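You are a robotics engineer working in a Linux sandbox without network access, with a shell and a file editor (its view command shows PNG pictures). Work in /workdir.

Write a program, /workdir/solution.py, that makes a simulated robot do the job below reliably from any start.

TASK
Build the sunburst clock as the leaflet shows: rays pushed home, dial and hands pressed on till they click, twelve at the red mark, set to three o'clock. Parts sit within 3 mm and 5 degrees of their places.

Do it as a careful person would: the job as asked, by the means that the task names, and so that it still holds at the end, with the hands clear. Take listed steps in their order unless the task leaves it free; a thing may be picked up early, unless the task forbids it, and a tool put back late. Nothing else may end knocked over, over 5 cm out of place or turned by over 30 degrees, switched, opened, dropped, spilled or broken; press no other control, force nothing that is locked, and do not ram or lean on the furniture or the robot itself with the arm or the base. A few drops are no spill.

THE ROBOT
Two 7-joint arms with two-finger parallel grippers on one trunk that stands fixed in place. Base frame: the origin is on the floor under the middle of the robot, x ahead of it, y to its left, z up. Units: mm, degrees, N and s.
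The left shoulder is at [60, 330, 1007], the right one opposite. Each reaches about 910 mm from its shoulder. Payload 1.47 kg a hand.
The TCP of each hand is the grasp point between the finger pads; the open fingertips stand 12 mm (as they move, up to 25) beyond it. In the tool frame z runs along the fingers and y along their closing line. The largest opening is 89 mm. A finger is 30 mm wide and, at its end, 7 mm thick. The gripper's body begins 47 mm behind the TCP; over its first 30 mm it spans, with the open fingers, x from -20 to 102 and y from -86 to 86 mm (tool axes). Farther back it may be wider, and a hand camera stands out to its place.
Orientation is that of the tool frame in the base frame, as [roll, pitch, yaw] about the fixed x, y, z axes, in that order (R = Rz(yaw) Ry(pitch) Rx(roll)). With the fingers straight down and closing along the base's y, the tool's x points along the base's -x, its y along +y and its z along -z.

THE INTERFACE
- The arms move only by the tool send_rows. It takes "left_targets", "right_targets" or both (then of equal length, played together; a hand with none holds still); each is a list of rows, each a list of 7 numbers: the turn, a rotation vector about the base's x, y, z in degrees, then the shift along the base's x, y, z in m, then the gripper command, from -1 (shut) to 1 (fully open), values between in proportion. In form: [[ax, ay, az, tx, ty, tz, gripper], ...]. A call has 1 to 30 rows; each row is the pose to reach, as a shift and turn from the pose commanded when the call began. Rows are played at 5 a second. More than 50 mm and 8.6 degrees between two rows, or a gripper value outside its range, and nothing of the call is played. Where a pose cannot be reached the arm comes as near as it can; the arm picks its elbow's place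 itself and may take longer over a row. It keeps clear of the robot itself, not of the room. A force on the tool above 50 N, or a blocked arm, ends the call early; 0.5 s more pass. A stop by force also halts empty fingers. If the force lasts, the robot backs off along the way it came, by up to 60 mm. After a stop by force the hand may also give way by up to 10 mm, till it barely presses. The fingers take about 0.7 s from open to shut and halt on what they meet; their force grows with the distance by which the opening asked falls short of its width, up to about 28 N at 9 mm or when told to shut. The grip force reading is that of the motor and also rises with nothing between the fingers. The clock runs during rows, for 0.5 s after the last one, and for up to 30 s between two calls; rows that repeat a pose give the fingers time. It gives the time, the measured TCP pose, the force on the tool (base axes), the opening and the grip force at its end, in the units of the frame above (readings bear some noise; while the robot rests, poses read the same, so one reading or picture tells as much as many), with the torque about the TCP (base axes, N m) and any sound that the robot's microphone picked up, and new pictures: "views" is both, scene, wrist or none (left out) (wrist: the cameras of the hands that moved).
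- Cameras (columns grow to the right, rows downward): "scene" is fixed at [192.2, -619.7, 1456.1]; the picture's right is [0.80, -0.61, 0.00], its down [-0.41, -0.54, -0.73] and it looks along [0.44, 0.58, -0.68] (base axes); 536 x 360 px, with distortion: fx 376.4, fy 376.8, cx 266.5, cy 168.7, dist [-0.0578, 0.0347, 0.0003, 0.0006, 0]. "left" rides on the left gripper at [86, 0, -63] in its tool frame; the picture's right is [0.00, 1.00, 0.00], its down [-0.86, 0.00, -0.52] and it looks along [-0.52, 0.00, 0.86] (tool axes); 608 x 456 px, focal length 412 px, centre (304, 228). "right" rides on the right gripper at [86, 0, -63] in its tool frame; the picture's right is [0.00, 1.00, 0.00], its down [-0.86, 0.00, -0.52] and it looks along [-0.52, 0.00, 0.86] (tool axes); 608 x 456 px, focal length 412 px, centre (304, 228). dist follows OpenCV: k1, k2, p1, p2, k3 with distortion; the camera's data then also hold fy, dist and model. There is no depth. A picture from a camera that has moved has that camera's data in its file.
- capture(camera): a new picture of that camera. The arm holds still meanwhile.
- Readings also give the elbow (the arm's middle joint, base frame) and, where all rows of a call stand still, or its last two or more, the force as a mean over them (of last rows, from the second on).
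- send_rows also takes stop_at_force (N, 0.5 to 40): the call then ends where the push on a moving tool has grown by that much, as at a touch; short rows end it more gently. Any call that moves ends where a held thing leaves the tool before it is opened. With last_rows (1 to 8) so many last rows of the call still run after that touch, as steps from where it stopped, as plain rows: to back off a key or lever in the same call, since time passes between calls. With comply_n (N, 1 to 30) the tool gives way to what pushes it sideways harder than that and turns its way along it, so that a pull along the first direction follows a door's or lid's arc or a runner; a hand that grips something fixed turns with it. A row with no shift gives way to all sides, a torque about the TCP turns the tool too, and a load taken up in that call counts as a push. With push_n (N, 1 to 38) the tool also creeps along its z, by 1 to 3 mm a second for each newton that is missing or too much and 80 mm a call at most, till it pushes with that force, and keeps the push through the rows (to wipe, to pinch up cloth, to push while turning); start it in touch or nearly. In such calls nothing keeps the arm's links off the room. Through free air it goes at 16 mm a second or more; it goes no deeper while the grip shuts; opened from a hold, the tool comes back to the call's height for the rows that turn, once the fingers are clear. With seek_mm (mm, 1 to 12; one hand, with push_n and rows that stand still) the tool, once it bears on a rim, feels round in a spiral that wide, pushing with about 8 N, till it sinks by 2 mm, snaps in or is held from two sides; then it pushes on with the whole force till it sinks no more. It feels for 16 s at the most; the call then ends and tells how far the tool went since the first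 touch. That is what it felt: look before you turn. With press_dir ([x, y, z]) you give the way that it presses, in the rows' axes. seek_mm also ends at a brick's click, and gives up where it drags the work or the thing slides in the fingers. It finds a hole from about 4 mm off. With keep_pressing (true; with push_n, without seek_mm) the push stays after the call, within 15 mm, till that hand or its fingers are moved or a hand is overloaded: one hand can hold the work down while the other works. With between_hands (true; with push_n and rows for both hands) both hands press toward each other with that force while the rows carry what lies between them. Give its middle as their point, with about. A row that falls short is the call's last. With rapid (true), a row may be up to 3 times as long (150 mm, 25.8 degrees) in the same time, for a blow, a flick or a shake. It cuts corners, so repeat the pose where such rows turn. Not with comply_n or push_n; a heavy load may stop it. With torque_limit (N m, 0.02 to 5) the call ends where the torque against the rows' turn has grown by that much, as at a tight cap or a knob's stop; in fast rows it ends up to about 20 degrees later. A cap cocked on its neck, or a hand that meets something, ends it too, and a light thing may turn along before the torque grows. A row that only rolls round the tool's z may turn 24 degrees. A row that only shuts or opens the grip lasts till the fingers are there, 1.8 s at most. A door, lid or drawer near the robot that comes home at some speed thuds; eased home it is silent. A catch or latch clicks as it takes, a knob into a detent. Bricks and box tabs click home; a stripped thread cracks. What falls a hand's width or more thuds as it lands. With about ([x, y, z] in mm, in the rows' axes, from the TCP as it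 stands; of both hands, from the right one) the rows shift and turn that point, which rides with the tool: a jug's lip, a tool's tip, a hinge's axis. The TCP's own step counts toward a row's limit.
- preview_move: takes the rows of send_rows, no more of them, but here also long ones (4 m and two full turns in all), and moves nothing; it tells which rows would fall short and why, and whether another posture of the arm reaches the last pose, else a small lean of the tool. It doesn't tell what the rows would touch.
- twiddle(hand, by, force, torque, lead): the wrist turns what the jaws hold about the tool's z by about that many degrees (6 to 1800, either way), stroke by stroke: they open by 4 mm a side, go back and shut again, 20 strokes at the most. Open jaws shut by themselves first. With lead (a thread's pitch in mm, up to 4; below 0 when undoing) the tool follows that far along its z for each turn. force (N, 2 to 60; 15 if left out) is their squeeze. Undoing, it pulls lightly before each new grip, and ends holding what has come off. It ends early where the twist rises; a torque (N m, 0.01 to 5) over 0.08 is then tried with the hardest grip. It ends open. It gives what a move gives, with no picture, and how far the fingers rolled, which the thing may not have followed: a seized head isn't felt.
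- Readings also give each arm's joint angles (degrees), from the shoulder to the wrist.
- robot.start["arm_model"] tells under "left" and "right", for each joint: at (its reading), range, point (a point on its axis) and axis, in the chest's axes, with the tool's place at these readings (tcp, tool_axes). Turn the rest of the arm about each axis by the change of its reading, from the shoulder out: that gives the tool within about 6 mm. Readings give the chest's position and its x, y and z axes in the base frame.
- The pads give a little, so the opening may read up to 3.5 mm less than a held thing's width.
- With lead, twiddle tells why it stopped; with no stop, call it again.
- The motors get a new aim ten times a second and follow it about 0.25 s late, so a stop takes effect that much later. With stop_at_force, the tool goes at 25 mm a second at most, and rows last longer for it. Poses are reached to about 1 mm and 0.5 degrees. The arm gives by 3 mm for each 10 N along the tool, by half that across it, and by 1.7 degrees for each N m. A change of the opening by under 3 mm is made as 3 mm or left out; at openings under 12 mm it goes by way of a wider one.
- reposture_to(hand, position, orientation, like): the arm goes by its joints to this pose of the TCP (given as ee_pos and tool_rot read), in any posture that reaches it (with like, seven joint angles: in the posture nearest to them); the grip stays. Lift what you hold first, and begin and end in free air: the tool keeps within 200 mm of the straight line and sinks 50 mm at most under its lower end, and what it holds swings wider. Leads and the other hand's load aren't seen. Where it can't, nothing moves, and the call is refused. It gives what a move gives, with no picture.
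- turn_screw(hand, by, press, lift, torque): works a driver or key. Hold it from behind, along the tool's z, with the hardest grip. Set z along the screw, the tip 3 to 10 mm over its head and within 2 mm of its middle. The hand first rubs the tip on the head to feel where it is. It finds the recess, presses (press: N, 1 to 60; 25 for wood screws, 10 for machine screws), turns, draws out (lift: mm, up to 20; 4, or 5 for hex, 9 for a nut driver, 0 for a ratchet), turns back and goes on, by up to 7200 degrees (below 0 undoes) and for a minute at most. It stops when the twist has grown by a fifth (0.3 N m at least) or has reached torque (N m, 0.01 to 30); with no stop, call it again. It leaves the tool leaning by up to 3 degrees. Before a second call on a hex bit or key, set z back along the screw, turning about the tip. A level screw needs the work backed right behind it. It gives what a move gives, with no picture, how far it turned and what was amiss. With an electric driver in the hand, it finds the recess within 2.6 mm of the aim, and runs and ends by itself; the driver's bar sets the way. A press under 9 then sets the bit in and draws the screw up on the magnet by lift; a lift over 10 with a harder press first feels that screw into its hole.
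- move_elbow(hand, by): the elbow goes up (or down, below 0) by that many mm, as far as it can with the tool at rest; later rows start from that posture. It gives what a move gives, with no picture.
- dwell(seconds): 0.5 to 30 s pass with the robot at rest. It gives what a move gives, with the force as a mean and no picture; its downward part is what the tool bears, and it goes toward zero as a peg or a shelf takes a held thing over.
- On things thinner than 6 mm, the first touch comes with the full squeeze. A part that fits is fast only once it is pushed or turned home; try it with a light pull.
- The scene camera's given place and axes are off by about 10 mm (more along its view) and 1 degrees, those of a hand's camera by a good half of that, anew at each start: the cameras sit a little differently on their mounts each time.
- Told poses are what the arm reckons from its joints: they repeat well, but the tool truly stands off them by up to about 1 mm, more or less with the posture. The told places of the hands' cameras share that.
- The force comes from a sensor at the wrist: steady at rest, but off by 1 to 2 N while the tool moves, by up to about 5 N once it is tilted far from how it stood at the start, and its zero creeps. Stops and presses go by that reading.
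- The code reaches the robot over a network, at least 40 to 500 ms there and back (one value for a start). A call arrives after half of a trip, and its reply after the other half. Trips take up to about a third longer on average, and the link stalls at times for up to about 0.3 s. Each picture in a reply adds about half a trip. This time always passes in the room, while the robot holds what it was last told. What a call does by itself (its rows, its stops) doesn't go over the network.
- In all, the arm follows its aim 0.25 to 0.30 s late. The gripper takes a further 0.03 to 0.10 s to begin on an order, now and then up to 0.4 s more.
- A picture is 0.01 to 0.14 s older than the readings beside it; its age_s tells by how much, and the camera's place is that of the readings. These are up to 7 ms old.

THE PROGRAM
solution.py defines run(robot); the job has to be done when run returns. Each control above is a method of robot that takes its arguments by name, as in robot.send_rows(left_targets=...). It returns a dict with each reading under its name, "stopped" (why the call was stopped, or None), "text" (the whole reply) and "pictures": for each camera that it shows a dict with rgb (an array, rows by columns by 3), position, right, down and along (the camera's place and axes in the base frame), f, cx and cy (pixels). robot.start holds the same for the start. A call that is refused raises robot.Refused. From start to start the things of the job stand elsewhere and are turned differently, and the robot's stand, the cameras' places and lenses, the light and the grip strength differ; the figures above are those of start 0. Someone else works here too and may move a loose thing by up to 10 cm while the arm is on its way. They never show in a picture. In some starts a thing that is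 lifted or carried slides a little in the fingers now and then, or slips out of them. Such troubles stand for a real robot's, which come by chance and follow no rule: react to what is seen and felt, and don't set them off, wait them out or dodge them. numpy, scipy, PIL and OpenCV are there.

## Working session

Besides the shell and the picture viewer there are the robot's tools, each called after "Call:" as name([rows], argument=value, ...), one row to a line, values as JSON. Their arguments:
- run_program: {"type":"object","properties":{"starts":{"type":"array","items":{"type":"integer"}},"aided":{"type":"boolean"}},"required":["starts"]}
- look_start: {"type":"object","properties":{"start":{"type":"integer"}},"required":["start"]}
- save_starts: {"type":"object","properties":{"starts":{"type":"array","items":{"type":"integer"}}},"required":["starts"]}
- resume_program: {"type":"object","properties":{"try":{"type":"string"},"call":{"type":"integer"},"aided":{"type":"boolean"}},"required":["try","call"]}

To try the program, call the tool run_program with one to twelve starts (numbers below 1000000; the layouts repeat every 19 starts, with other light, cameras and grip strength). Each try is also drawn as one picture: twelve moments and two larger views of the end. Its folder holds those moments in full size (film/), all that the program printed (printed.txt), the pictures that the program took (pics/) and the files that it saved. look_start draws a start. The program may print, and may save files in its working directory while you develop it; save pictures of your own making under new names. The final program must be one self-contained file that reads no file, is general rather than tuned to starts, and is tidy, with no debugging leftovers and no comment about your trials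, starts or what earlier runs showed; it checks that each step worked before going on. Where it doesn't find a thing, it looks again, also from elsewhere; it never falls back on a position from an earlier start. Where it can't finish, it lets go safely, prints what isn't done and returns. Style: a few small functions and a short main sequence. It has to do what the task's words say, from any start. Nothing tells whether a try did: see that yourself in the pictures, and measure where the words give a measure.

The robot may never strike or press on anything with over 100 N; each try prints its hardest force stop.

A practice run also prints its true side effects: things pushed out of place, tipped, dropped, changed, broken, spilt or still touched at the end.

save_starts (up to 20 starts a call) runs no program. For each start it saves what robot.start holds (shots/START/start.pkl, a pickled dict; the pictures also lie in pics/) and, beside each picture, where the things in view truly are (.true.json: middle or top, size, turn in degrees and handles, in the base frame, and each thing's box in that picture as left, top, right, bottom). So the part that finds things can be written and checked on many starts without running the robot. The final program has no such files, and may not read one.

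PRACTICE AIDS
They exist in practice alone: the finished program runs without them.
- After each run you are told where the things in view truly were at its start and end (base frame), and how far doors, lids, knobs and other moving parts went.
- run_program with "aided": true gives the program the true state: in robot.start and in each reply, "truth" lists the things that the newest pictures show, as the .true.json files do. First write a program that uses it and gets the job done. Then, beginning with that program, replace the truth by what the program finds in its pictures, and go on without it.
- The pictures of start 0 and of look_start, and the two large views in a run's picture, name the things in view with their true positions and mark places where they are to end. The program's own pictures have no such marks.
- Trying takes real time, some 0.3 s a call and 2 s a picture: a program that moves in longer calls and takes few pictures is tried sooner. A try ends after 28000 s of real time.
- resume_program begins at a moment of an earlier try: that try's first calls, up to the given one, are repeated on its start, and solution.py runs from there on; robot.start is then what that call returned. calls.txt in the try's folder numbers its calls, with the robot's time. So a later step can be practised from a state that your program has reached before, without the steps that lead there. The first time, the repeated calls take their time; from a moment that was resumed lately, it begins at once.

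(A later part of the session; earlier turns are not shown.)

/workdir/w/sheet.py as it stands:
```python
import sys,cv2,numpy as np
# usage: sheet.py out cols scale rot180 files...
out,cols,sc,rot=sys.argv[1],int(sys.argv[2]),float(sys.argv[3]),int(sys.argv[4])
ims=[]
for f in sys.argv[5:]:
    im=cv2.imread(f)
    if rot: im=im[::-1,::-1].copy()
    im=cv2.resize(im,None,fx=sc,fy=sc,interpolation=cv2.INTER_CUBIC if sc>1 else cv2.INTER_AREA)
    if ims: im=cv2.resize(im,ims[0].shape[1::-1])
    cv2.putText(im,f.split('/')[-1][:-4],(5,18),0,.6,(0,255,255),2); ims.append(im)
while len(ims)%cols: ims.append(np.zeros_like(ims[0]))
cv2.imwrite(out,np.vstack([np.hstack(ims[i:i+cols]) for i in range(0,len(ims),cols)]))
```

View /workdir/w/a.png

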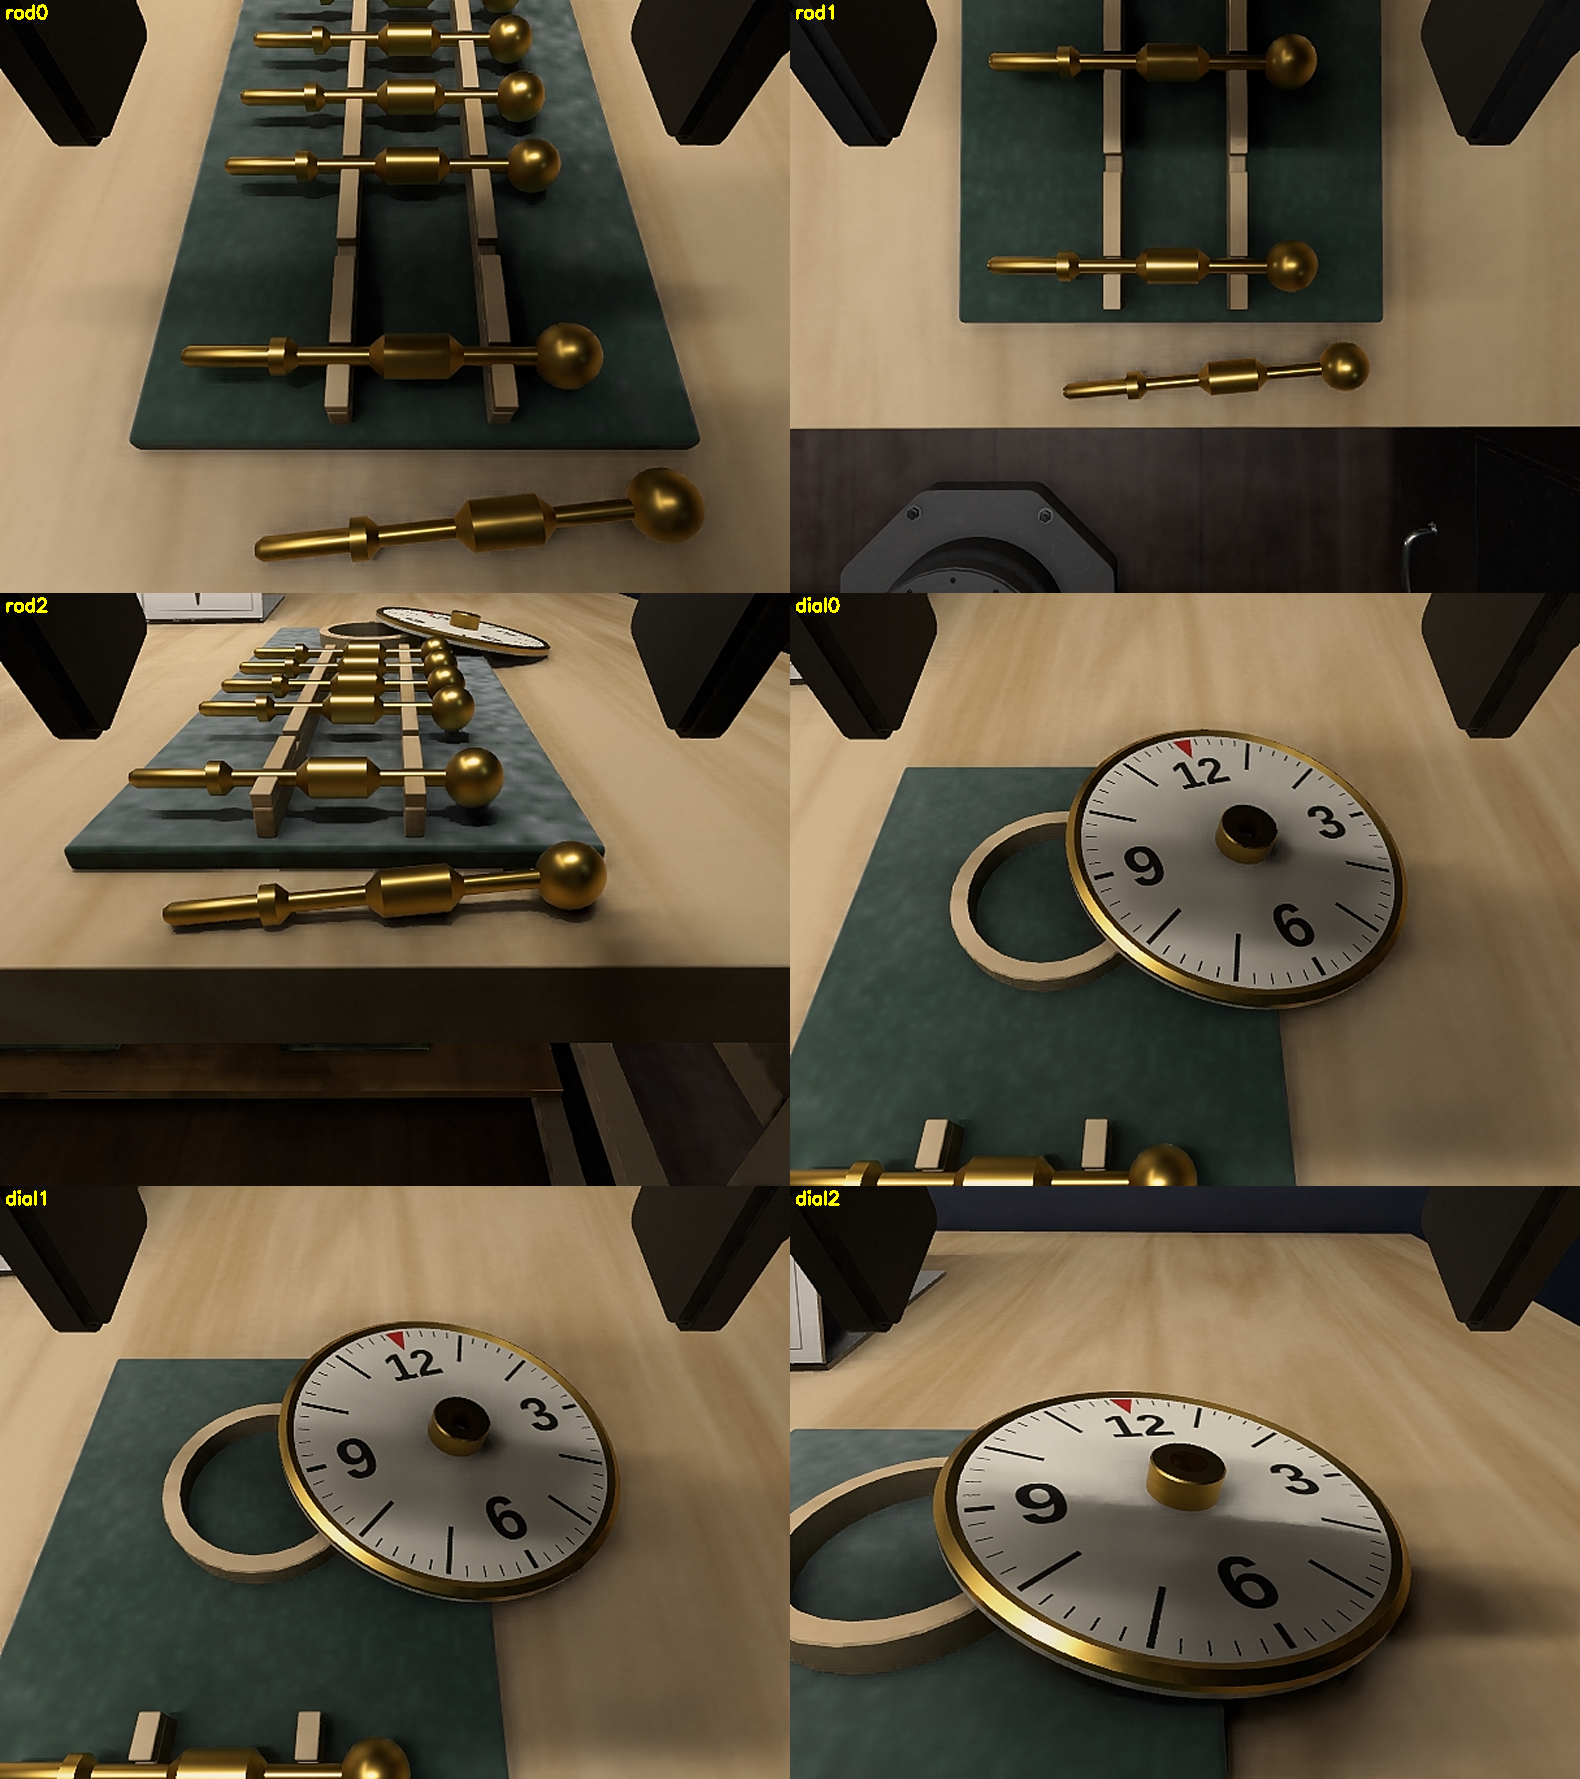

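View /workdir/w/b.png

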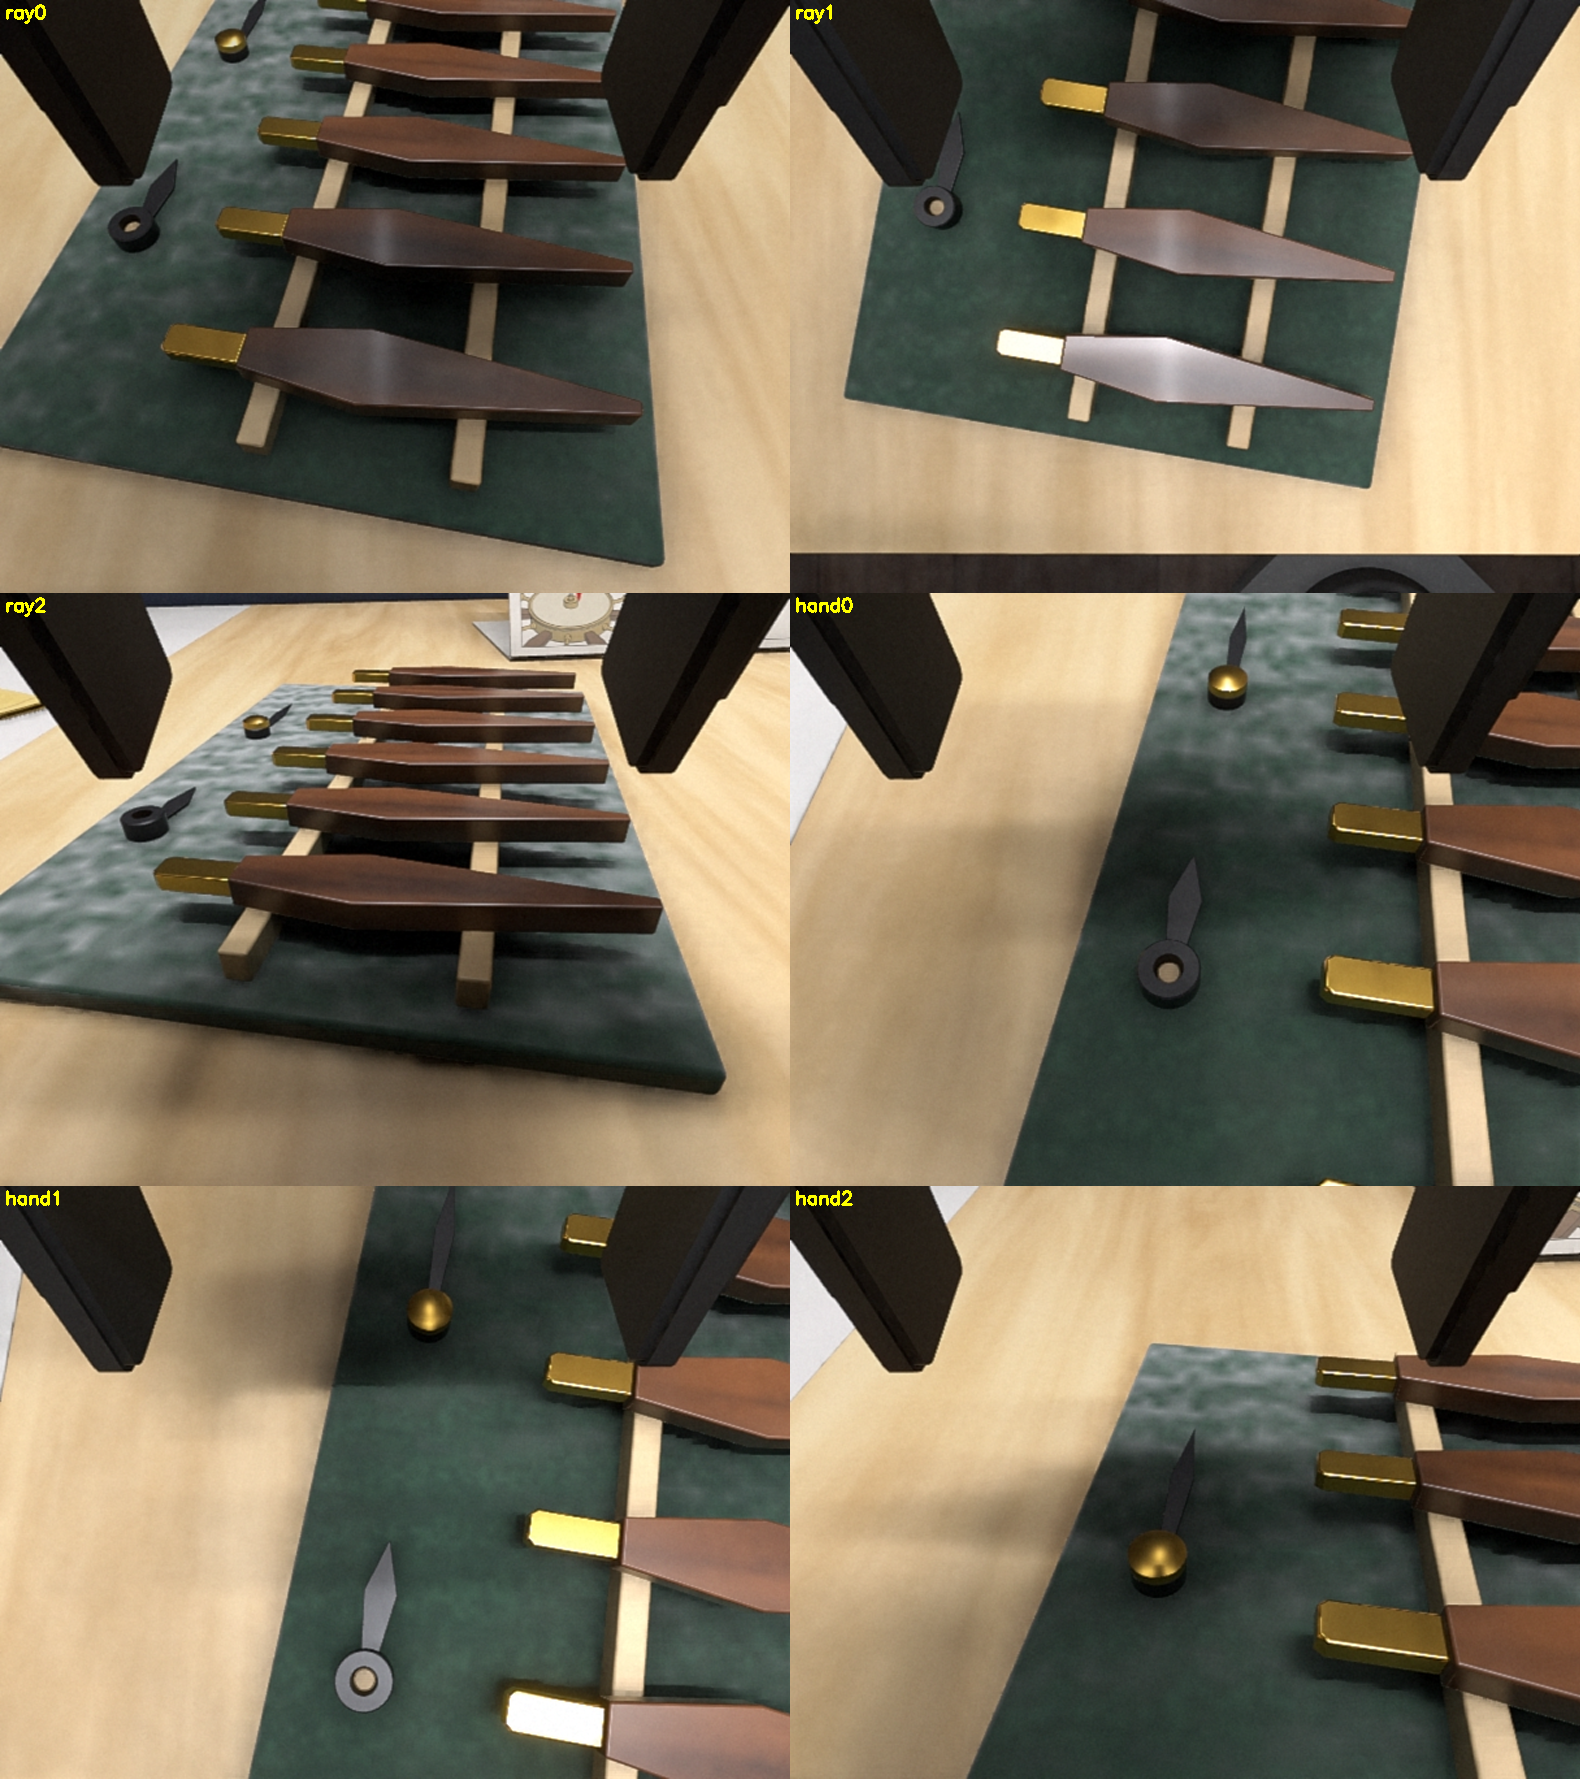

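```bash
cd /workdir; cat > w/lib.py <<'E'
import numpy as np, cv2, pickle
from scipy.spatial.transform import Rotation as Rot
CAM_POS=np.array([86.,0,-63]); 
CAM_AX=np.array([[0,1,0],[-0.8566,0,-0.5161],[-0.5161,0,0.8566]])
def rpy(r): return Rot.from_euler('xyz',r,degrees=True).as_matrix()
def rotv(v): return Rot.from_rotvec(v,degrees=True).as_matrix()
def rvec(R): return Rot.from_matrix(R).as_rotvec(degrees=True)
def Rz(a): return rotv([0,0,a])
DOWN=np.diag([-1.,1,-1]); Z=np.array([0,0,1.])
def unit(v): v=np.asarray(v,float); return v/np.linalg.norm(v)
def hd(a): return np.array([np.cos(np.radians(a)),np.sin(np.radians(a)),0])
def ang(v): return np.degrees(np.arctan2(v[1],v[0]))
def tool(yaw,lean=0,toward=0):
    """fingers point down, leaning by lean toward heading 'toward'"""
    return rotv(-lean*hd(toward+90))@Rz(yaw)@DOWN
def split(R):
    z=-R[:,2]; ax=np.cross(Z,z); s=np.linalg.norm(ax)
    w=ax/s*np.degrees(np.arctan2(s,z[2])) if s>1e-9 else np.zeros(3)
    return ang((rotv(-w)@R@DOWN)[:,0]),w
SIDE={'left':1,'right':-1}
def wind(h,p,yaw,slack=0):
    s=SIDE[h]; a=ang(np.asarray(p)-[60,330*s,0])
    return a+s*((s*(yaw-a)+slack)%360-slack)
class Bot:
    def __init__(s,robot):
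        s.r=robot; s.last=robot.start; s.grip={h:(1. if robot.start[h+'_finger_gap']>85 else -1.) for h in SIDE}; s.n=0
    def pose(s,h): return np.array(s.last[h+'_ee_pos']),rpy(s.last[h+'_tool_rot'])
    def call(s,name,**k):
        s.last=getattr(s.r,name)(**k); return s.last
    def rows(s,h,rows,**k):
        return s.call('send_rows',**{h+'_targets':[[float(v) for v in x]+[float(s.grip[h])] for x in rows]},**k)
    def move(s,h,p,R=None,grip=None,step=40,astep=8,hold=0,**k):
        p=np.asarray(p,float)
        if grip is not None: s.grip[h]=grip
        if R is None: R=s.pose(h)[1]
        while True:
            p0,R0=s.pose(h)
            y0,w0=split(R0); y1,w1=split(R); sd=SIDE[h]
            q7=s.last[h+'_joint angles'][6]; a0=ang(p0-[60,330*sd,0])
            est=a0+sd*(q7+180); y0=est+(y0-est+180)%360-180
            y1=wind(h,p,y1,12)
            d=p-p0
            n=int(max(1,np.ceil(np.linalg.norm(d)/step),np.ceil(np.hypot(y1-y0,np.linalg.norm(w1-w0))/astep)))
            ts=list(np.arange(1,n+1)/n)+[1]*hold
            part=len(ts)>20 and abs(y1-y0)>150 or len(ts)>30
            if part: ts=ts[:18]
            r=s.rows(h,[[*rvec(rotv(w0+(w1-w0)*t)@Rz(y0+(y1-y0)*t)@DOWN@R0.T),*(d*t/1000)] for t in ts],**k)
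            if not part or r['stopped'] or np.linalg.norm(s.pose(h)[0]-p0-d*ts[-1])>10: break
        p1,R1=s.pose(h)
        e=np.linalg.norm(p1-p); ea=Rot.from_matrix(R@R1.T).magnitude()*57.3
        if r['stopped'] or e>2 or ea>1: print('move',h,np.round(p,1),'err',np.round(p1-p,1),round(ea,1),r['stopped'],r[h+'_joint angles'])
        return r
    def shift(s,h,d,n=1,hold=0,w=(0,0,0),**k):
        return s.rows(h,[[*(np.array(w)*t),*(np.array(d)*t/1000)] for t in list(np.arange(1,n+1)/n)+[1]*hold],**k)
    def jaws(s,h,gap):
        s.grip[h]=gap/44.4-1; return s.rows(h,[[0]*6])
    def show(s,h,tag=''):
        r=s.last; print(tag,h[0],r[h+'_ee_pos'],r[h+'_tool_rot'],'F',r[h+'_wrist_force'],'T',r[h+'_wrist_torque'],'gap',r[h+'_finger_gap'],r[h+'_finger_force'],r['stopped'] or '',[ (k,v) for k,v in r.items() if not k.startswith(('left','right','chest')) and k not in('text','pictures','truth','stopped','clock','arm_model')] or '')
    def snap(s,h,name=None):
        r=s.r.capture(camera=h); pic=r['pictures'][h]; s.truth=r.get('truth')
        if name:
            pickle.dump((pic,{k:v for k,v in s.last.items() if k!='pictures'},r.get('truth')),open(name+'.pkl','wb')); cv2.imwrite(name+'.png',pic['rgb'][:,:,::-1])
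        return pic
    def look(s,h,target,dist,R,name=None):
        p=np.asarray(target,float)-R@CAM_AX[2]*dist-R@CAM_POS
        s.move(h,p,R)
        return s.snap(h,name)
def ray(pic,u,v):
    d=np.array(pic['along'])+np.array(pic['right'])*(u-pic['cx'])/pic['f']+np.array(pic['down'])*(v-pic['cy'])/pic['f']
    return np.array(pic['position'],float),d
def on_z(pic,u,v,z):
    o,d=ray(pic,u,v); return o+d*(z-o[2])/d[2]
def proj(pic,P):
    d=np.asarray(P,float)-pic['position']; z=d@pic['along']
    return np.stack([pic['cx']+pic['f']*(d@pic['right'])/z,pic['cy']+pic['f']*(d@pic['down'])/z],-1)
def load(f): return pickle.load(open(f,'rb'))[0]
E
cat > solution.py <<'E'
import sys,os
sys.path.insert(0,'/workdir/w')
from lib import *
def run(robot):
    b=Bot(robot)
    D=np.array([633,-76,756.])
    for h,o in (('right','left'),('left','right')):
        s=SIDE[h]
        b.move(o,[450,-400*s,1000])
        a=ang(D-[60,330*s,0])
        for i,(psi,lean,dist) in enumerate([(20,20,200),(20,0,170),(90,10,200),(180,30,170),(180,10,260),(270,10,200),(330,10,200)]):
            b.look(h,D,dist,tool(a+s*psi,lean,a),f'cal_{h}{i}')
            print(b.last[h+'_joint angles'])
        b.look(h,[560,-76,735],150,tool(a+s*20,25,a),f'cal_{h}7')
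        b.move(h,[600,100*s-20,900],tool(a+s*90))
        for g in (88,60,30,14,0):
            b.jaws(h,g); b.snap(h,f'fing_{h}{g}'); b.show(h,g)
        for g in (0,24,50,88):
            b.jaws(h,g)
            b.move(h,[600,100*s-20-60*(s<0),765],tool(a+s*90))
            b.shift(h,[0,0,-30],15,stop_at_force=3); b.show(h,'touch')
            print(b.last['text'][-400:]) if g==0 else 0
            b.shift(h,[0,0,30],2)
        b.move(h,[600,100*s-20,900])
    b.move('left',[450,400,1000])
    h='right'
    b.move(h,[633,-76,850],tool(-90)); b.jaws(h,30)
    b.move(h,[633,-76,784]); b.jaws(h,0); b.show(h,'grip'); b.snap(h,'spindle0')
    b.shift(h,[0,0,0],3); b.show(h,'rest')
    for i in range(3):
        b.shift(h,[0,0,0],3,w=[0,0,-10]); b.show(h,'twist'); b.snap(h); print(b.truth[0])
    b.shift(h,[0,0,5],3,hold=3); b.show(h,'lift'); b.snap(h); print(b.truth[0])
    b.shift(h,[0,0,0],6,w=[0,0,-30],hold=3); b.show(h,'twist'); b.snap(h); print(b.truth[0])
    b.shift(h,[0,0,-5],3,hold=3); b.show(h,'down'); b.snap(h); print(b.truth[0])
    for i in range(3):
        b.shift(h,[0,20,0],3); b.show(h,'drag'); b.snap(h); print(b.truth[0])
    b.jaws(h,30); b.shift(h,[0,0,80],3)
E
```

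```text
(no output)
```

Call:
run_program(starts=[0], aided=true)

```text
start 0: the program ran to its end; ended at 172 s after 121 calls; force stops 0; side effects: none; picture: runs/005_start0/film.png
truly, at the start (base frame, mm): clock drum middle [633.0, -76.0, 756.0], turned 108.0 degrees; walnut ray middle [556.0, 291.0, 752.0], turned -100.0 degrees; brass rod middle [540.0, -324.0, 750.0], turned -90.0 degrees; walnut ray middle [601.0, 283.0, 752.0], turned -100.0 degrees; brass rod middle [500.0, -346.0, 737.0], turned -85.0 degrees; walnut ray middle [646.0, 275.0, 752.0], turned -100.0 degrees; brass rod middle [610.0, -324.0, 750.0], turned -90.0 degrees; walnut ray middle [692.0, 267.0, 752.0], turned -100.0 degrees; brass rod middle [645.0, -324.0, 750.0], turned -90.0 degrees; walnut ray middle [737.0, 260.0, 752.0], turned -100.0 degrees; brass rod middle [680.0, -324.0, 750.0], turned -90.0 degrees; walnut ray middle [782.0, 252.0, 752.0], turned -100.0 degrees; brass rod middle [715.0, -324.0, 750.0], turned -90.0 degrees; clock dial middle [830.0, -400.0, 748.0], turned -66.0 degrees; short hour hand middle [633.0, 383.0, 742.0], turned -10.0 degrees; long minute hand middle [750.0, 363.0, 743.0], turned -100.0 degrees
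truly, at the end (base frame, mm): clock drum middle [634.0, -18.0, 756.0], turned 50.0 degrees; walnut ray middle [556.0, 291.0, 752.0], turned -100.0 degrees; brass rod middle [540.0, -324.0, 750.0], turned -90.0 degrees; walnut ray middle [601.0, 283.0, 752.0], turned -100.0 degrees; brass rod middle [500.0, -346.0, 737.0], turned -85.0 degrees; walnut ray middle [646.0, 275.0, 752.0], turned -100.0 degrees; brass rod middle [610.0, -324.0, 750.0], turned -90.0 degrees; walnut ray middle [692.0, 267.0, 752.0], turned -100.0 degrees; brass rod middle [645.0, -324.0, 750.0], turned -90.0 degrees; walnut ray middle [737.0, 260.0, 752.0], turned -100.0 degrees; brass rod middle [680.0, -324.0, 750.0], turned -90.0 degrees; walnut ray middle [782.0, 252.0, 752.0], turned -100.0 degrees; brass rod middle [715.0, -324.0, 750.0], turned -90.0 degrees; clock dial middle [830.0, -400.0, 748.0], turned -66.0 degrees; short hour hand middle [633.0, 383.0, 742.0], turned -10.0 degrees; long minute hand middle [750.0, 363.0, 743.0], turned -100.0 degrees
 commanded pose now lies on the row's line, as far along as the tool got")]
grip r [632.8, -76.7, 783.8] [180.0, 0.1, 90.1] F [-0.8, -0.5, 0.3] T [-0.01, 0.12, 0.0] gap 9.6 27.4  
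rest r [632.9, -76.7, 783.8] [180.0, 0.0, 90.1] F [0.6, 0.0, -0.1] T [0.04, -0.01, 0.01] gap 9.6 28.3  
twist r [633.0, -76.8, 783.8] [-180.0, 0.0, 80.1] F [0.0, -0.4, -0.3] T [0.04, 0.04, 0.03] gap 9.6 28.0  
{'name': 'clock drum', 'centre': [633.0, -76.0, 756.0], 'size': [124.0, 124.0, 52.0], 'yaw': 99.0, 'tilt': 0, 'foot_top_z': [730.0, 783.0]}
twist r [633.0, -76.7, 783.7] [-180.0, 0.0, 70.2] F [-0.3, -0.4, -0.1] T [0.05, -0.02, 0.02] gap 9.9 28.1  
{'name': 'clock drum', 'centre': [633.0, -76.0, 756.0], 'size': [124.0, 124.0, 52.0], 'yaw': 90.0, 'tilt': 0, 'foot_top_z': [730.0, 783.0]}
twist r [633.2, -77.0, 783.7] [-179.9, -0.1, 60.2] F [0.0, -0.5, -0.3] T [0.02, 0.03, 0.02] gap 9.9 28.4  
{'name': 'clock drum', 'centre': [633.0, -76.0, 756.0], 'size': [124.0, 124.0, 52.0], 'yaw': 81.0, 'tilt': 0, 'foot_top_z': [730.0, 783.0]}
lift r [633.6, -76.7, 787.4] [-179.9, 0.0, 60.2] F [0.0, -0.3, -3.6] T [0.03, 0.02, -0.01] gap 9.9 27.1  
{'name': 'clock drum', 'centre': [634.0, -76.0, 760.0], 'size': [124.0, 124.0, 52.0], 'yaw': 81.0, 'tilt': 0, 'foot_top_z': [734.0, 786.0]}
twist r [633.2, -76.6, 787.7] [-179.9, 0.0, 30.0] F [0.2, -0.3, -3.2] T [0.03, 0.04, -0.01] gap 9.9 28.3  
{'name': 'clock drum', 'centre': [634.0, -76.0, 760.0], 'size': [124.0, 124.0, 52.0], 'yaw': 51.0, 'tilt': 0, 'foot_top_z': [734.0, 787.0]}
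down r [633.1, -76.3, 783.6] [-179.9, 0.0, 30.0] F [0.5, -0.1, -2.0] T [0.0, 0.01, 0.0] gap 9.9 27.7  
{'name': 'clock drum', 'centre': [634.0, -76.0, 756.0], 'size': [124.0, 124.0, 52.0], 'yaw': 51.0, 'tilt': 0, 'foot_top_z': [730.0, 783.0]}
drag r [632.8, -57.4, 782.9] [-179.9, 0.1, 30.0] F [-0.4, -0.1, -2.4] T [0.05, 0.01, -0.01] gap 9.9 27.6  
{'name': 'clock drum', 'centre': [634.0, -58.0, 756.0], 'size': [124.0, 124.0, 52.0], 'yaw': 50.0, 'tilt': 0, 'foot_top_z': [730.0, 783.0]}
drag r [633.3, -37.3, 783.8] [-179.9, 0.1, 30.0] F [0.2, -0.3, -3.3] T [0.03, 0.04, -0.01] gap 9.9 28.3  
{'name': 'clock drum', 'centre': [634.0, -38.0, 757.0], 'size': [124.0, 124.0, 52.0], 'yaw': 50.0, 'tilt': 0, 'foot_top_z': [731.0, 783.0]}
drag r [633.4, -17.6, 783.7] [-179.9, 0.1, 30.0] F [0.1, -0.3, -3.3] T [0.04, 0.02, -0.01] gap 9.9 28.1  
{'name': 'clock drum', 'centre': [634.0, -18.0, 757.0], 'size': [124.0, 124.0, 52.0], 'yaw': 50.0, 'tilt': 0, 'foot_top_z': [731.0, 783.0]}
```

```bash
cd /workdir; cut -c1-260 $(ls -d runs/* | tail -1)/printed.txt
```

```text
[50.3, 19.8, -25.5, 121.4, 19.5, 21.9, -173.3]
[38.5, 38.8, -19.2, 85.7, 13.9, 57.6, -168.0]
[54.1, 29.9, -32.6, 102.5, 22.6, 43.4, -102.8]
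[61.1, 27.6, -33.1, 121.6, 62.4, 10.4, -48.5]
[60.3, 39.3, -49.6, 86.0, 34.8, 59.7, -19.6]
[72.2, 45.3, -62.8, 100.0, 51.0, 55.0, 57.5]
[79.5, 51.1, -71.8, 102.8, 59.2, 59.7, 113.9]
88 r [599.8, -120.0, 900.1] [179.7, -0.2, 114.1] F [0.1, -0.2, 0.1] T [0.03, 0.02, -0.01] gap 88.8 0.0  
60 r [599.8, -120.0, 900.1] [179.7, -0.2, 114.1] F [0.1, -0.2, 0.2] T [0.03, 0.02, 0.0] gap 60.1 0.0  
30 r [599.8, -120.0, 900.1] [179.7, -0.2, 114.1] F [0.2, -0.3, 0.0] T [0.04, 0.03, -0.01] gap 30.0 0.1  
14 r [599.8, -120.0, 900.1] [179.7, -0.2, 114.1] F [0.2, -0.3, 0.2] T [0.04, 0.04, -0.01] gap 13.9 0.1  
0 r [599.8, -120.0, 900.1] [179.7, -0.2, 114.1] F [0.1, -0.2, 0.1] T [0.03, 0.02, 0.0] gap 0.0 22.7  
touch r [600.0, -179.8, 754.6] [179.9, -0.1, 114.0] F [0.1, -0.2, 0.4] T [0.02, 0.01, 0.0] gap 0.0 22.8 stopped in row 7 (right hand): the force on the tool changed by as much as was asked; the commanded pose now lies on the row's line, as far along as the too
.5, -15.3, 106.5, 14.0, 39.8, -107.8]
right_elbow: [250.9, -237.9, 1216.1]
right joints allow a turn about the tool's z of: [310.0, -110.0]
chest position: [0.1, 0.2, 1006.9]
chest axes: [[1.0, 0.0, 0.0], [0.0, 1.0, 0.0], [0.0, 0.0, 1.0]]
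stopped in row 7 (right hand): the force on the tool changed by as much as was asked; the commanded pose now lies on the row's line, as far along as the tool got
touch r [600.2, -179.7, 755.6] [-179.9, 0.1, 114.3] F [0.1, -0.4, 0.8] T [0.05, 0.02, 0.0] gap 24.1 0.0 stopped in row 7 (right hand): the force on the tool changed by as much as was asked; the commanded pose now lies on the row's line, as far along as the too
touch r [600.7, -179.7, 753.1] [-180.0, -0.1, 113.8] F [0.2, -0.3, 0.6] T [0.04, 0.03, -0.01] gap 50.2 0.1 stopped in row 8 (right hand): the force on the tool changed by as much as was asked; the commanded pose now lies on the row's line, as far along as the 
touch r [600.7, -179.4, 743.1] [179.9, -0.1, 113.8] F [0.1, -0.4, 0.9] T [0.05, 0.01, -0.01] gap 88.1 0.3 stopped in row 14 (right hand): the force on the tool changed by as much as was asked; the commanded pose now lies on the row's line, as far along as the 
[46.0, 30.2, -11.1, 103.3, 10.2, 27.2, -166.2]
[39.7, 58.0, -9.4, 50.5, 8.6, 72.3, -163.2]
[52.8, 42.5, -22.4, 79.2, 18.7, 51.5, -98.8]
[64.4, 37.7, -29.1, 105.2, 52.2, 15.9, -37.8]
[53.5, 53.6, -37.5, 54.6, 32.0, 70.3, -12.4]
[67.1, 53.3, -51.9, 76.4, 46.3, 61.0, 65.6]
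[74.0, 55.1, -59.9, 81.5, 53.5, 62.4, 121.9]
88 l [600.0, 80.9, 900.8] [-179.8, 0.2, -125.2] F [0.0, -0.1, -0.1] T [0.01, -0.01, -0.01] gap 88.8 0.1  
60 l [600.0, 80.9, 900.8] [-179.8, 0.2, -125.2] F [0.0, -0.1, 0.1] T [0.01, 0.0, -0.01] gap 60.1 0.1  
30 l [600.0, 80.9, 900.8] [-179.8, 0.2, -125.2] F [0.0, 0.0, 0.0] T [0.0, 0.0, 0.0] gap 30.0 0.0  
14 l [600.0, 80.9, 900.8] [-179.8, 0.2, -125.2] F [0.0, -0.1, 0.0] T [0.02, 0.0, 0.0] gap 13.9 0.0  
0 l [600.0, 80.9, 900.8] [-179.8, 0.2, -125.2] F [0.0, -0.1, 0.0] T [0.02, -0.01, 0.0] gap 0.0 21.9  
touch l [600.9, 79.3, 754.3] [179.9, -0.1, -125.3] F [-0.1, 0.0, 0.5] T [0.01, -0.01, 0.0] gap 0.0 22.1 stopped in row 7 (left hand): the force on the tool changed by as much as was asked; the commanded pose now lies on the row's line, as far along as the tool
-17.5, -28.0, 127.1, -8.7, 68.7, -116.5]
right_elbow: [28.0, -369.0, 1300.2]
left joints allow a turn about the tool's z of: [100.0, -310.0]
chest position: [0.1, 0.2, 1006.9]
chest axes: [[1.0, 0.0, 0.0], [0.0, 1.0, 0.0], [0.0, 0.0, 1.0]]
stopped in row 7 (left hand): the force on the tool changed by as much as was asked; the commanded pose now lies on the row's line, as far along as the tool got
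touch l [600.1, 80.7, 755.3] [179.9, -0.1, -125.3] F [0.1, -0.2, 0.6] T [0.01, -0.03, 0.0] gap 24.1 0.4 stopped in row 7 (left hand): the force on the tool changed by as much as was asked; the commanded pose now lies on the row's line, as far along as the tool
touch l [600.0, 80.2, 752.9] [180.0, 0.0, -125.3] F [0.1, 0.1, 0.7] T [0.0, -0.01, 0.01] gap 50.2 0.0 stopped in row 8 (left hand): the force on the tool changed by as much as was asked; the commanded pose now lies on the row's line, as far along as the tool g
touch l [601.0, 79.3, 742.8] [180.0, 0.0, -125.3] F [0.1, 0.0, 0.9] T [0.02, -0.01, -0.01] gap 88.1 0.2 stopped in row 14 (left hand): the force on the tool changed by as much as was asked; the commanded pose now lies on the row's line, as far along as the too
grip r [632.8, -76.7, 783.8] [180.0, 0.1, 90.1] F [-0.8, -0.5, 0.3] T [-0.01, 0.12, 0.0] gap 9.6 27.4  
rest r [632.9, -76.7, 783.8] [180.0, 0.0, 90.1] F [0.6, 0.0, -0.1] T [0.04, -0.01, 0.01] gap 9.6 28.3  
twist r [633.0, -76.8, 783.8] [-180.0, 0.0, 80.1] F [0.0, -0.4, -0.3] T [0.04, 0.04, 0.03] gap 9.6 28.0  
{'name': 'clock drum', 'centre': [633.0, -76.0, 756.0], 'size': [124.0, 124.0, 52.0], 'yaw': 99.0, 'tilt': 0, 'foot_top_z': [730.0, 783.0]}
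twist r [633.0, -76.7, 783.7] [-180.0, 0.0, 70.2] F [-0.3, -0.4, -0.1] T [0.05, -0.02, 0.02] gap 9.9 28.1  
{'name': 'clock drum', 'centre': [633.0, -76.0, 756.0], 'size': [124.0, 124.0, 52.0], 'yaw': 90.0, 'tilt': 0, 'foot_top_z': [730.0, 783.0]}
twist r [633.2, -77.0, 783.7] [-179.9, -0.1, 60.2] F [0.0, -0.5, -0.3] T [0.02, 0.03, 0.02] gap 9.9 28.4  
{'name': 'clock drum', 'centre': [633.0, -76.0, 756.0], 'size': [124.0, 124.0, 52.0], 'yaw': 81.0, 'tilt': 0, 'foot_top_z': [730.0, 783.0]}
lift r [633.6, -76.7, 787.4] [-179.9, 0.0, 60.2] F [0.0, -0.3, -3.6] T [0.03, 0.02, -0.01] gap 9.9 27.1  
{'name': 'clock drum', 'centre': [634.0, -76.0, 760.0], 'size': [124.0, 124.0, 52.0], 'yaw': 81.0, 'tilt': 0, 'foot_top_z': [734.0, 786.0]}
twist r [633.2, -76.6, 787.7] [-179.9, 0.0, 30.0] F [0.2, -0.3, -3.2] T [0.03, 0.04, -0.01] gap 9.9 28.3  
{'name': 'clock drum', 'centre': [634.0, -76.0, 760.0], 'size': [124.0, 124.0, 52.0], 'yaw': 51.0, 'tilt': 0, 'foot_top_z': [734.0, 787.0]}
down r [633.1, -76.3, 783.6] [-179.9, 0.0, 30.0] F [0.5, -0.1, -2.0] T [0.0, 0.01, 0.0] gap 9.9 27.7  
{'name': 'clock drum', 'centre': [634.0, -76.0, 756.0], 'size': [124.0, 124.0, 52.0], 'yaw': 51.0, 'tilt': 0, 'foot_top_z': [730.0, 783.0]}
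drag r [632.8, -57.4, 782.9] [-179.9, 0.1, 30.0] F [-0.4, -0.1, -2.4] T [0.05, 0.01, -0.01] gap 9.9 27.6  
{'name': 'clock drum', 'centre': [634.0, -58.0, 756.0], 'size': [124.0, 124.0, 52.0], 'yaw': 50.0, 'tilt': 0, 'foot_top_z': [730.0, 783.0]}
drag r [633.3, -37.3, 783.8] [-179.9, 0.1, 30.0] F [0.2, -0.3, -3.3] T [0.03, 0.04, -0.01] gap 9.9 28.3  
{'name': 'clock drum', 'centre': [634.0, -38.0, 757.0], 'size': [124.0, 124.0, 52.0], 'yaw': 50.0, 'tilt': 0, 'foot_top_z': [731.0, 783.0]}
drag r [633.4, -17.6, 783.7] [-179.9, 0.1, 30.0] F [0.1, -0.3, -3.3] T [0.04, 0.02, -0.01] gap 9.9 28.1  
{'name': 'clock drum', 'centre': [634.0, -18.0, 757.0], 'size': [124.0, 124.0, 52.0], 'yaw': 50.0, 'tilt': 0, 'foot_top_z': [731.0, 783.0]}
```

```bash
cd /workdir; R=runs/005_start0; python3 w/sheet.py w/a.png 3 0.9 0 $R/fing_right88.png $R/fing_right30.png $R/fing_right0.png $R/fing_left88.png $R/fing_left30.png $R/spindle0.png; ls $R/film
```

```text
00_0s.png
01_12s.png
02_31s.png
03_42s.png
04_54s.png
05_74s.png
06_88s.png
07_107s.png
08_119s.png
09_133s.png
10_160s.png
11_172s.png
```

View /workdir/w/a.png

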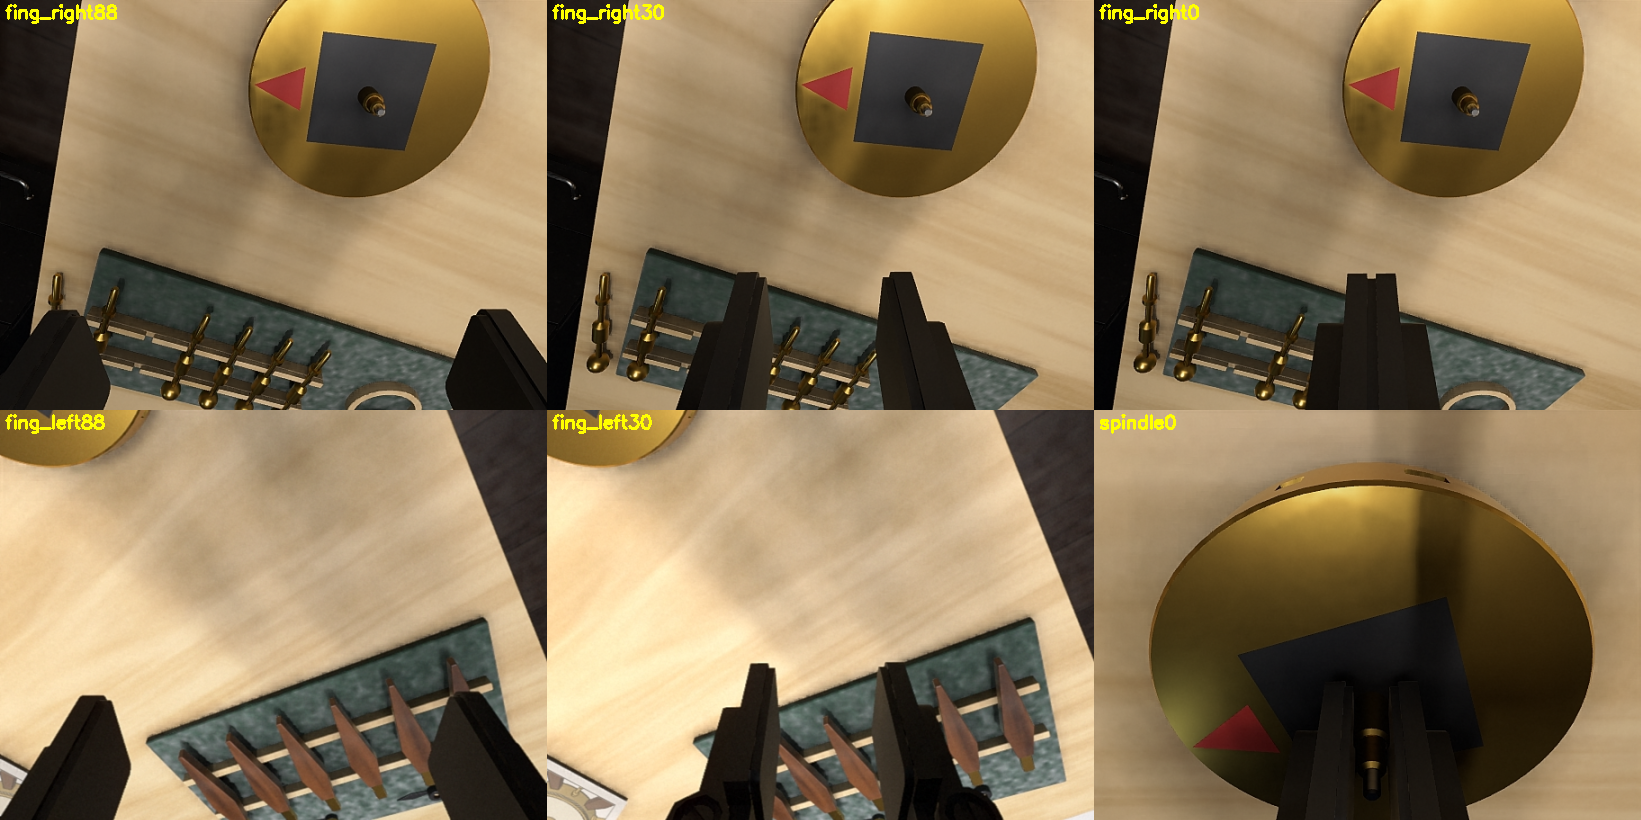

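```bash
cd /workdir; python3 -c "
import sys;sys.path.insert(0,'w')
from lib import *
np.set_printoptions(precision=2,suppress=True)
for h in ('left','right'):
  s=pickle.load(open('shots/0/start.pkl','rb')); L=[(s['pictures'][h],s)]
  for i in range(8):
    pic,r,t=pickle.load(open(f'runs/005_start0/cal_{h}{i}.pkl','rb')); L.append((pic,r))
  for pic,r in L:
    R=rpy(r[h+'_tool_rot']); A=np.array([pic['right'],pic['down'],pic['along']])
    print(h,R.T@(pic['position']-r[h+'_ee_pos']),rvec(CAM_AX.T@A@R), pic['f'])
"
```

```text
left [ 86.7   0.4 -63.1] [0.   0.   0.01] 411.5
left [ 86.95   0.74 -63.4 ] [-0.04 -0.06  0.  ] 411.5
left [ 86.86   0.93 -62.65] [-0.   -0.05  0.06] 411.5
left [ 85.45   0.67 -62.96] [0.09 0.03 0.1 ] 411.5
left [ 85.2   -0.47 -63.46] [0.01 0.16 0.03] 411.5
left [ 85.16  -0.17 -63.36] [0.06 0.08 0.  ] 411.5
left [ 85.66  -0.74 -63.02] [ 0.    0.1  -0.08] 411.5
left [ 86.9   -0.61 -62.79] [-0.08  0.1   0.07] 411.5
left [ 86.69   0.75 -63.77] [ 0.05 -0.04  0.1 ] 411.5
right [ 85.59  -1.64 -64.05] [-0.05 -0.02  0.01] 411.5
right [ 85.05  -1.92 -63.86] [-0.    0.09 -0.03] 411.5
right [ 85.67  -1.55 -63.75] [-0.02  0.12  0.  ] 411.5
right [ 84.04   0.4  -63.27] [-0.03  0.13  0.07] 411.5
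right [ 86.55   1.64 -63.57] [0.   0.12 0.1 ] 411.5
right [ 86.13   1.88 -63.79] [-0.1   0.11  0.02] 411.5
right [ 88.14  -0.55 -63.91] [0.05 0.11 0.13] 411.5
right [ 86.92  -1.91 -63.89] [0.03 0.   0.08] 411.5
right [ 85.41  -1.31 -64.07] [ 0.1  -0.06 -0.09] 411.5
```

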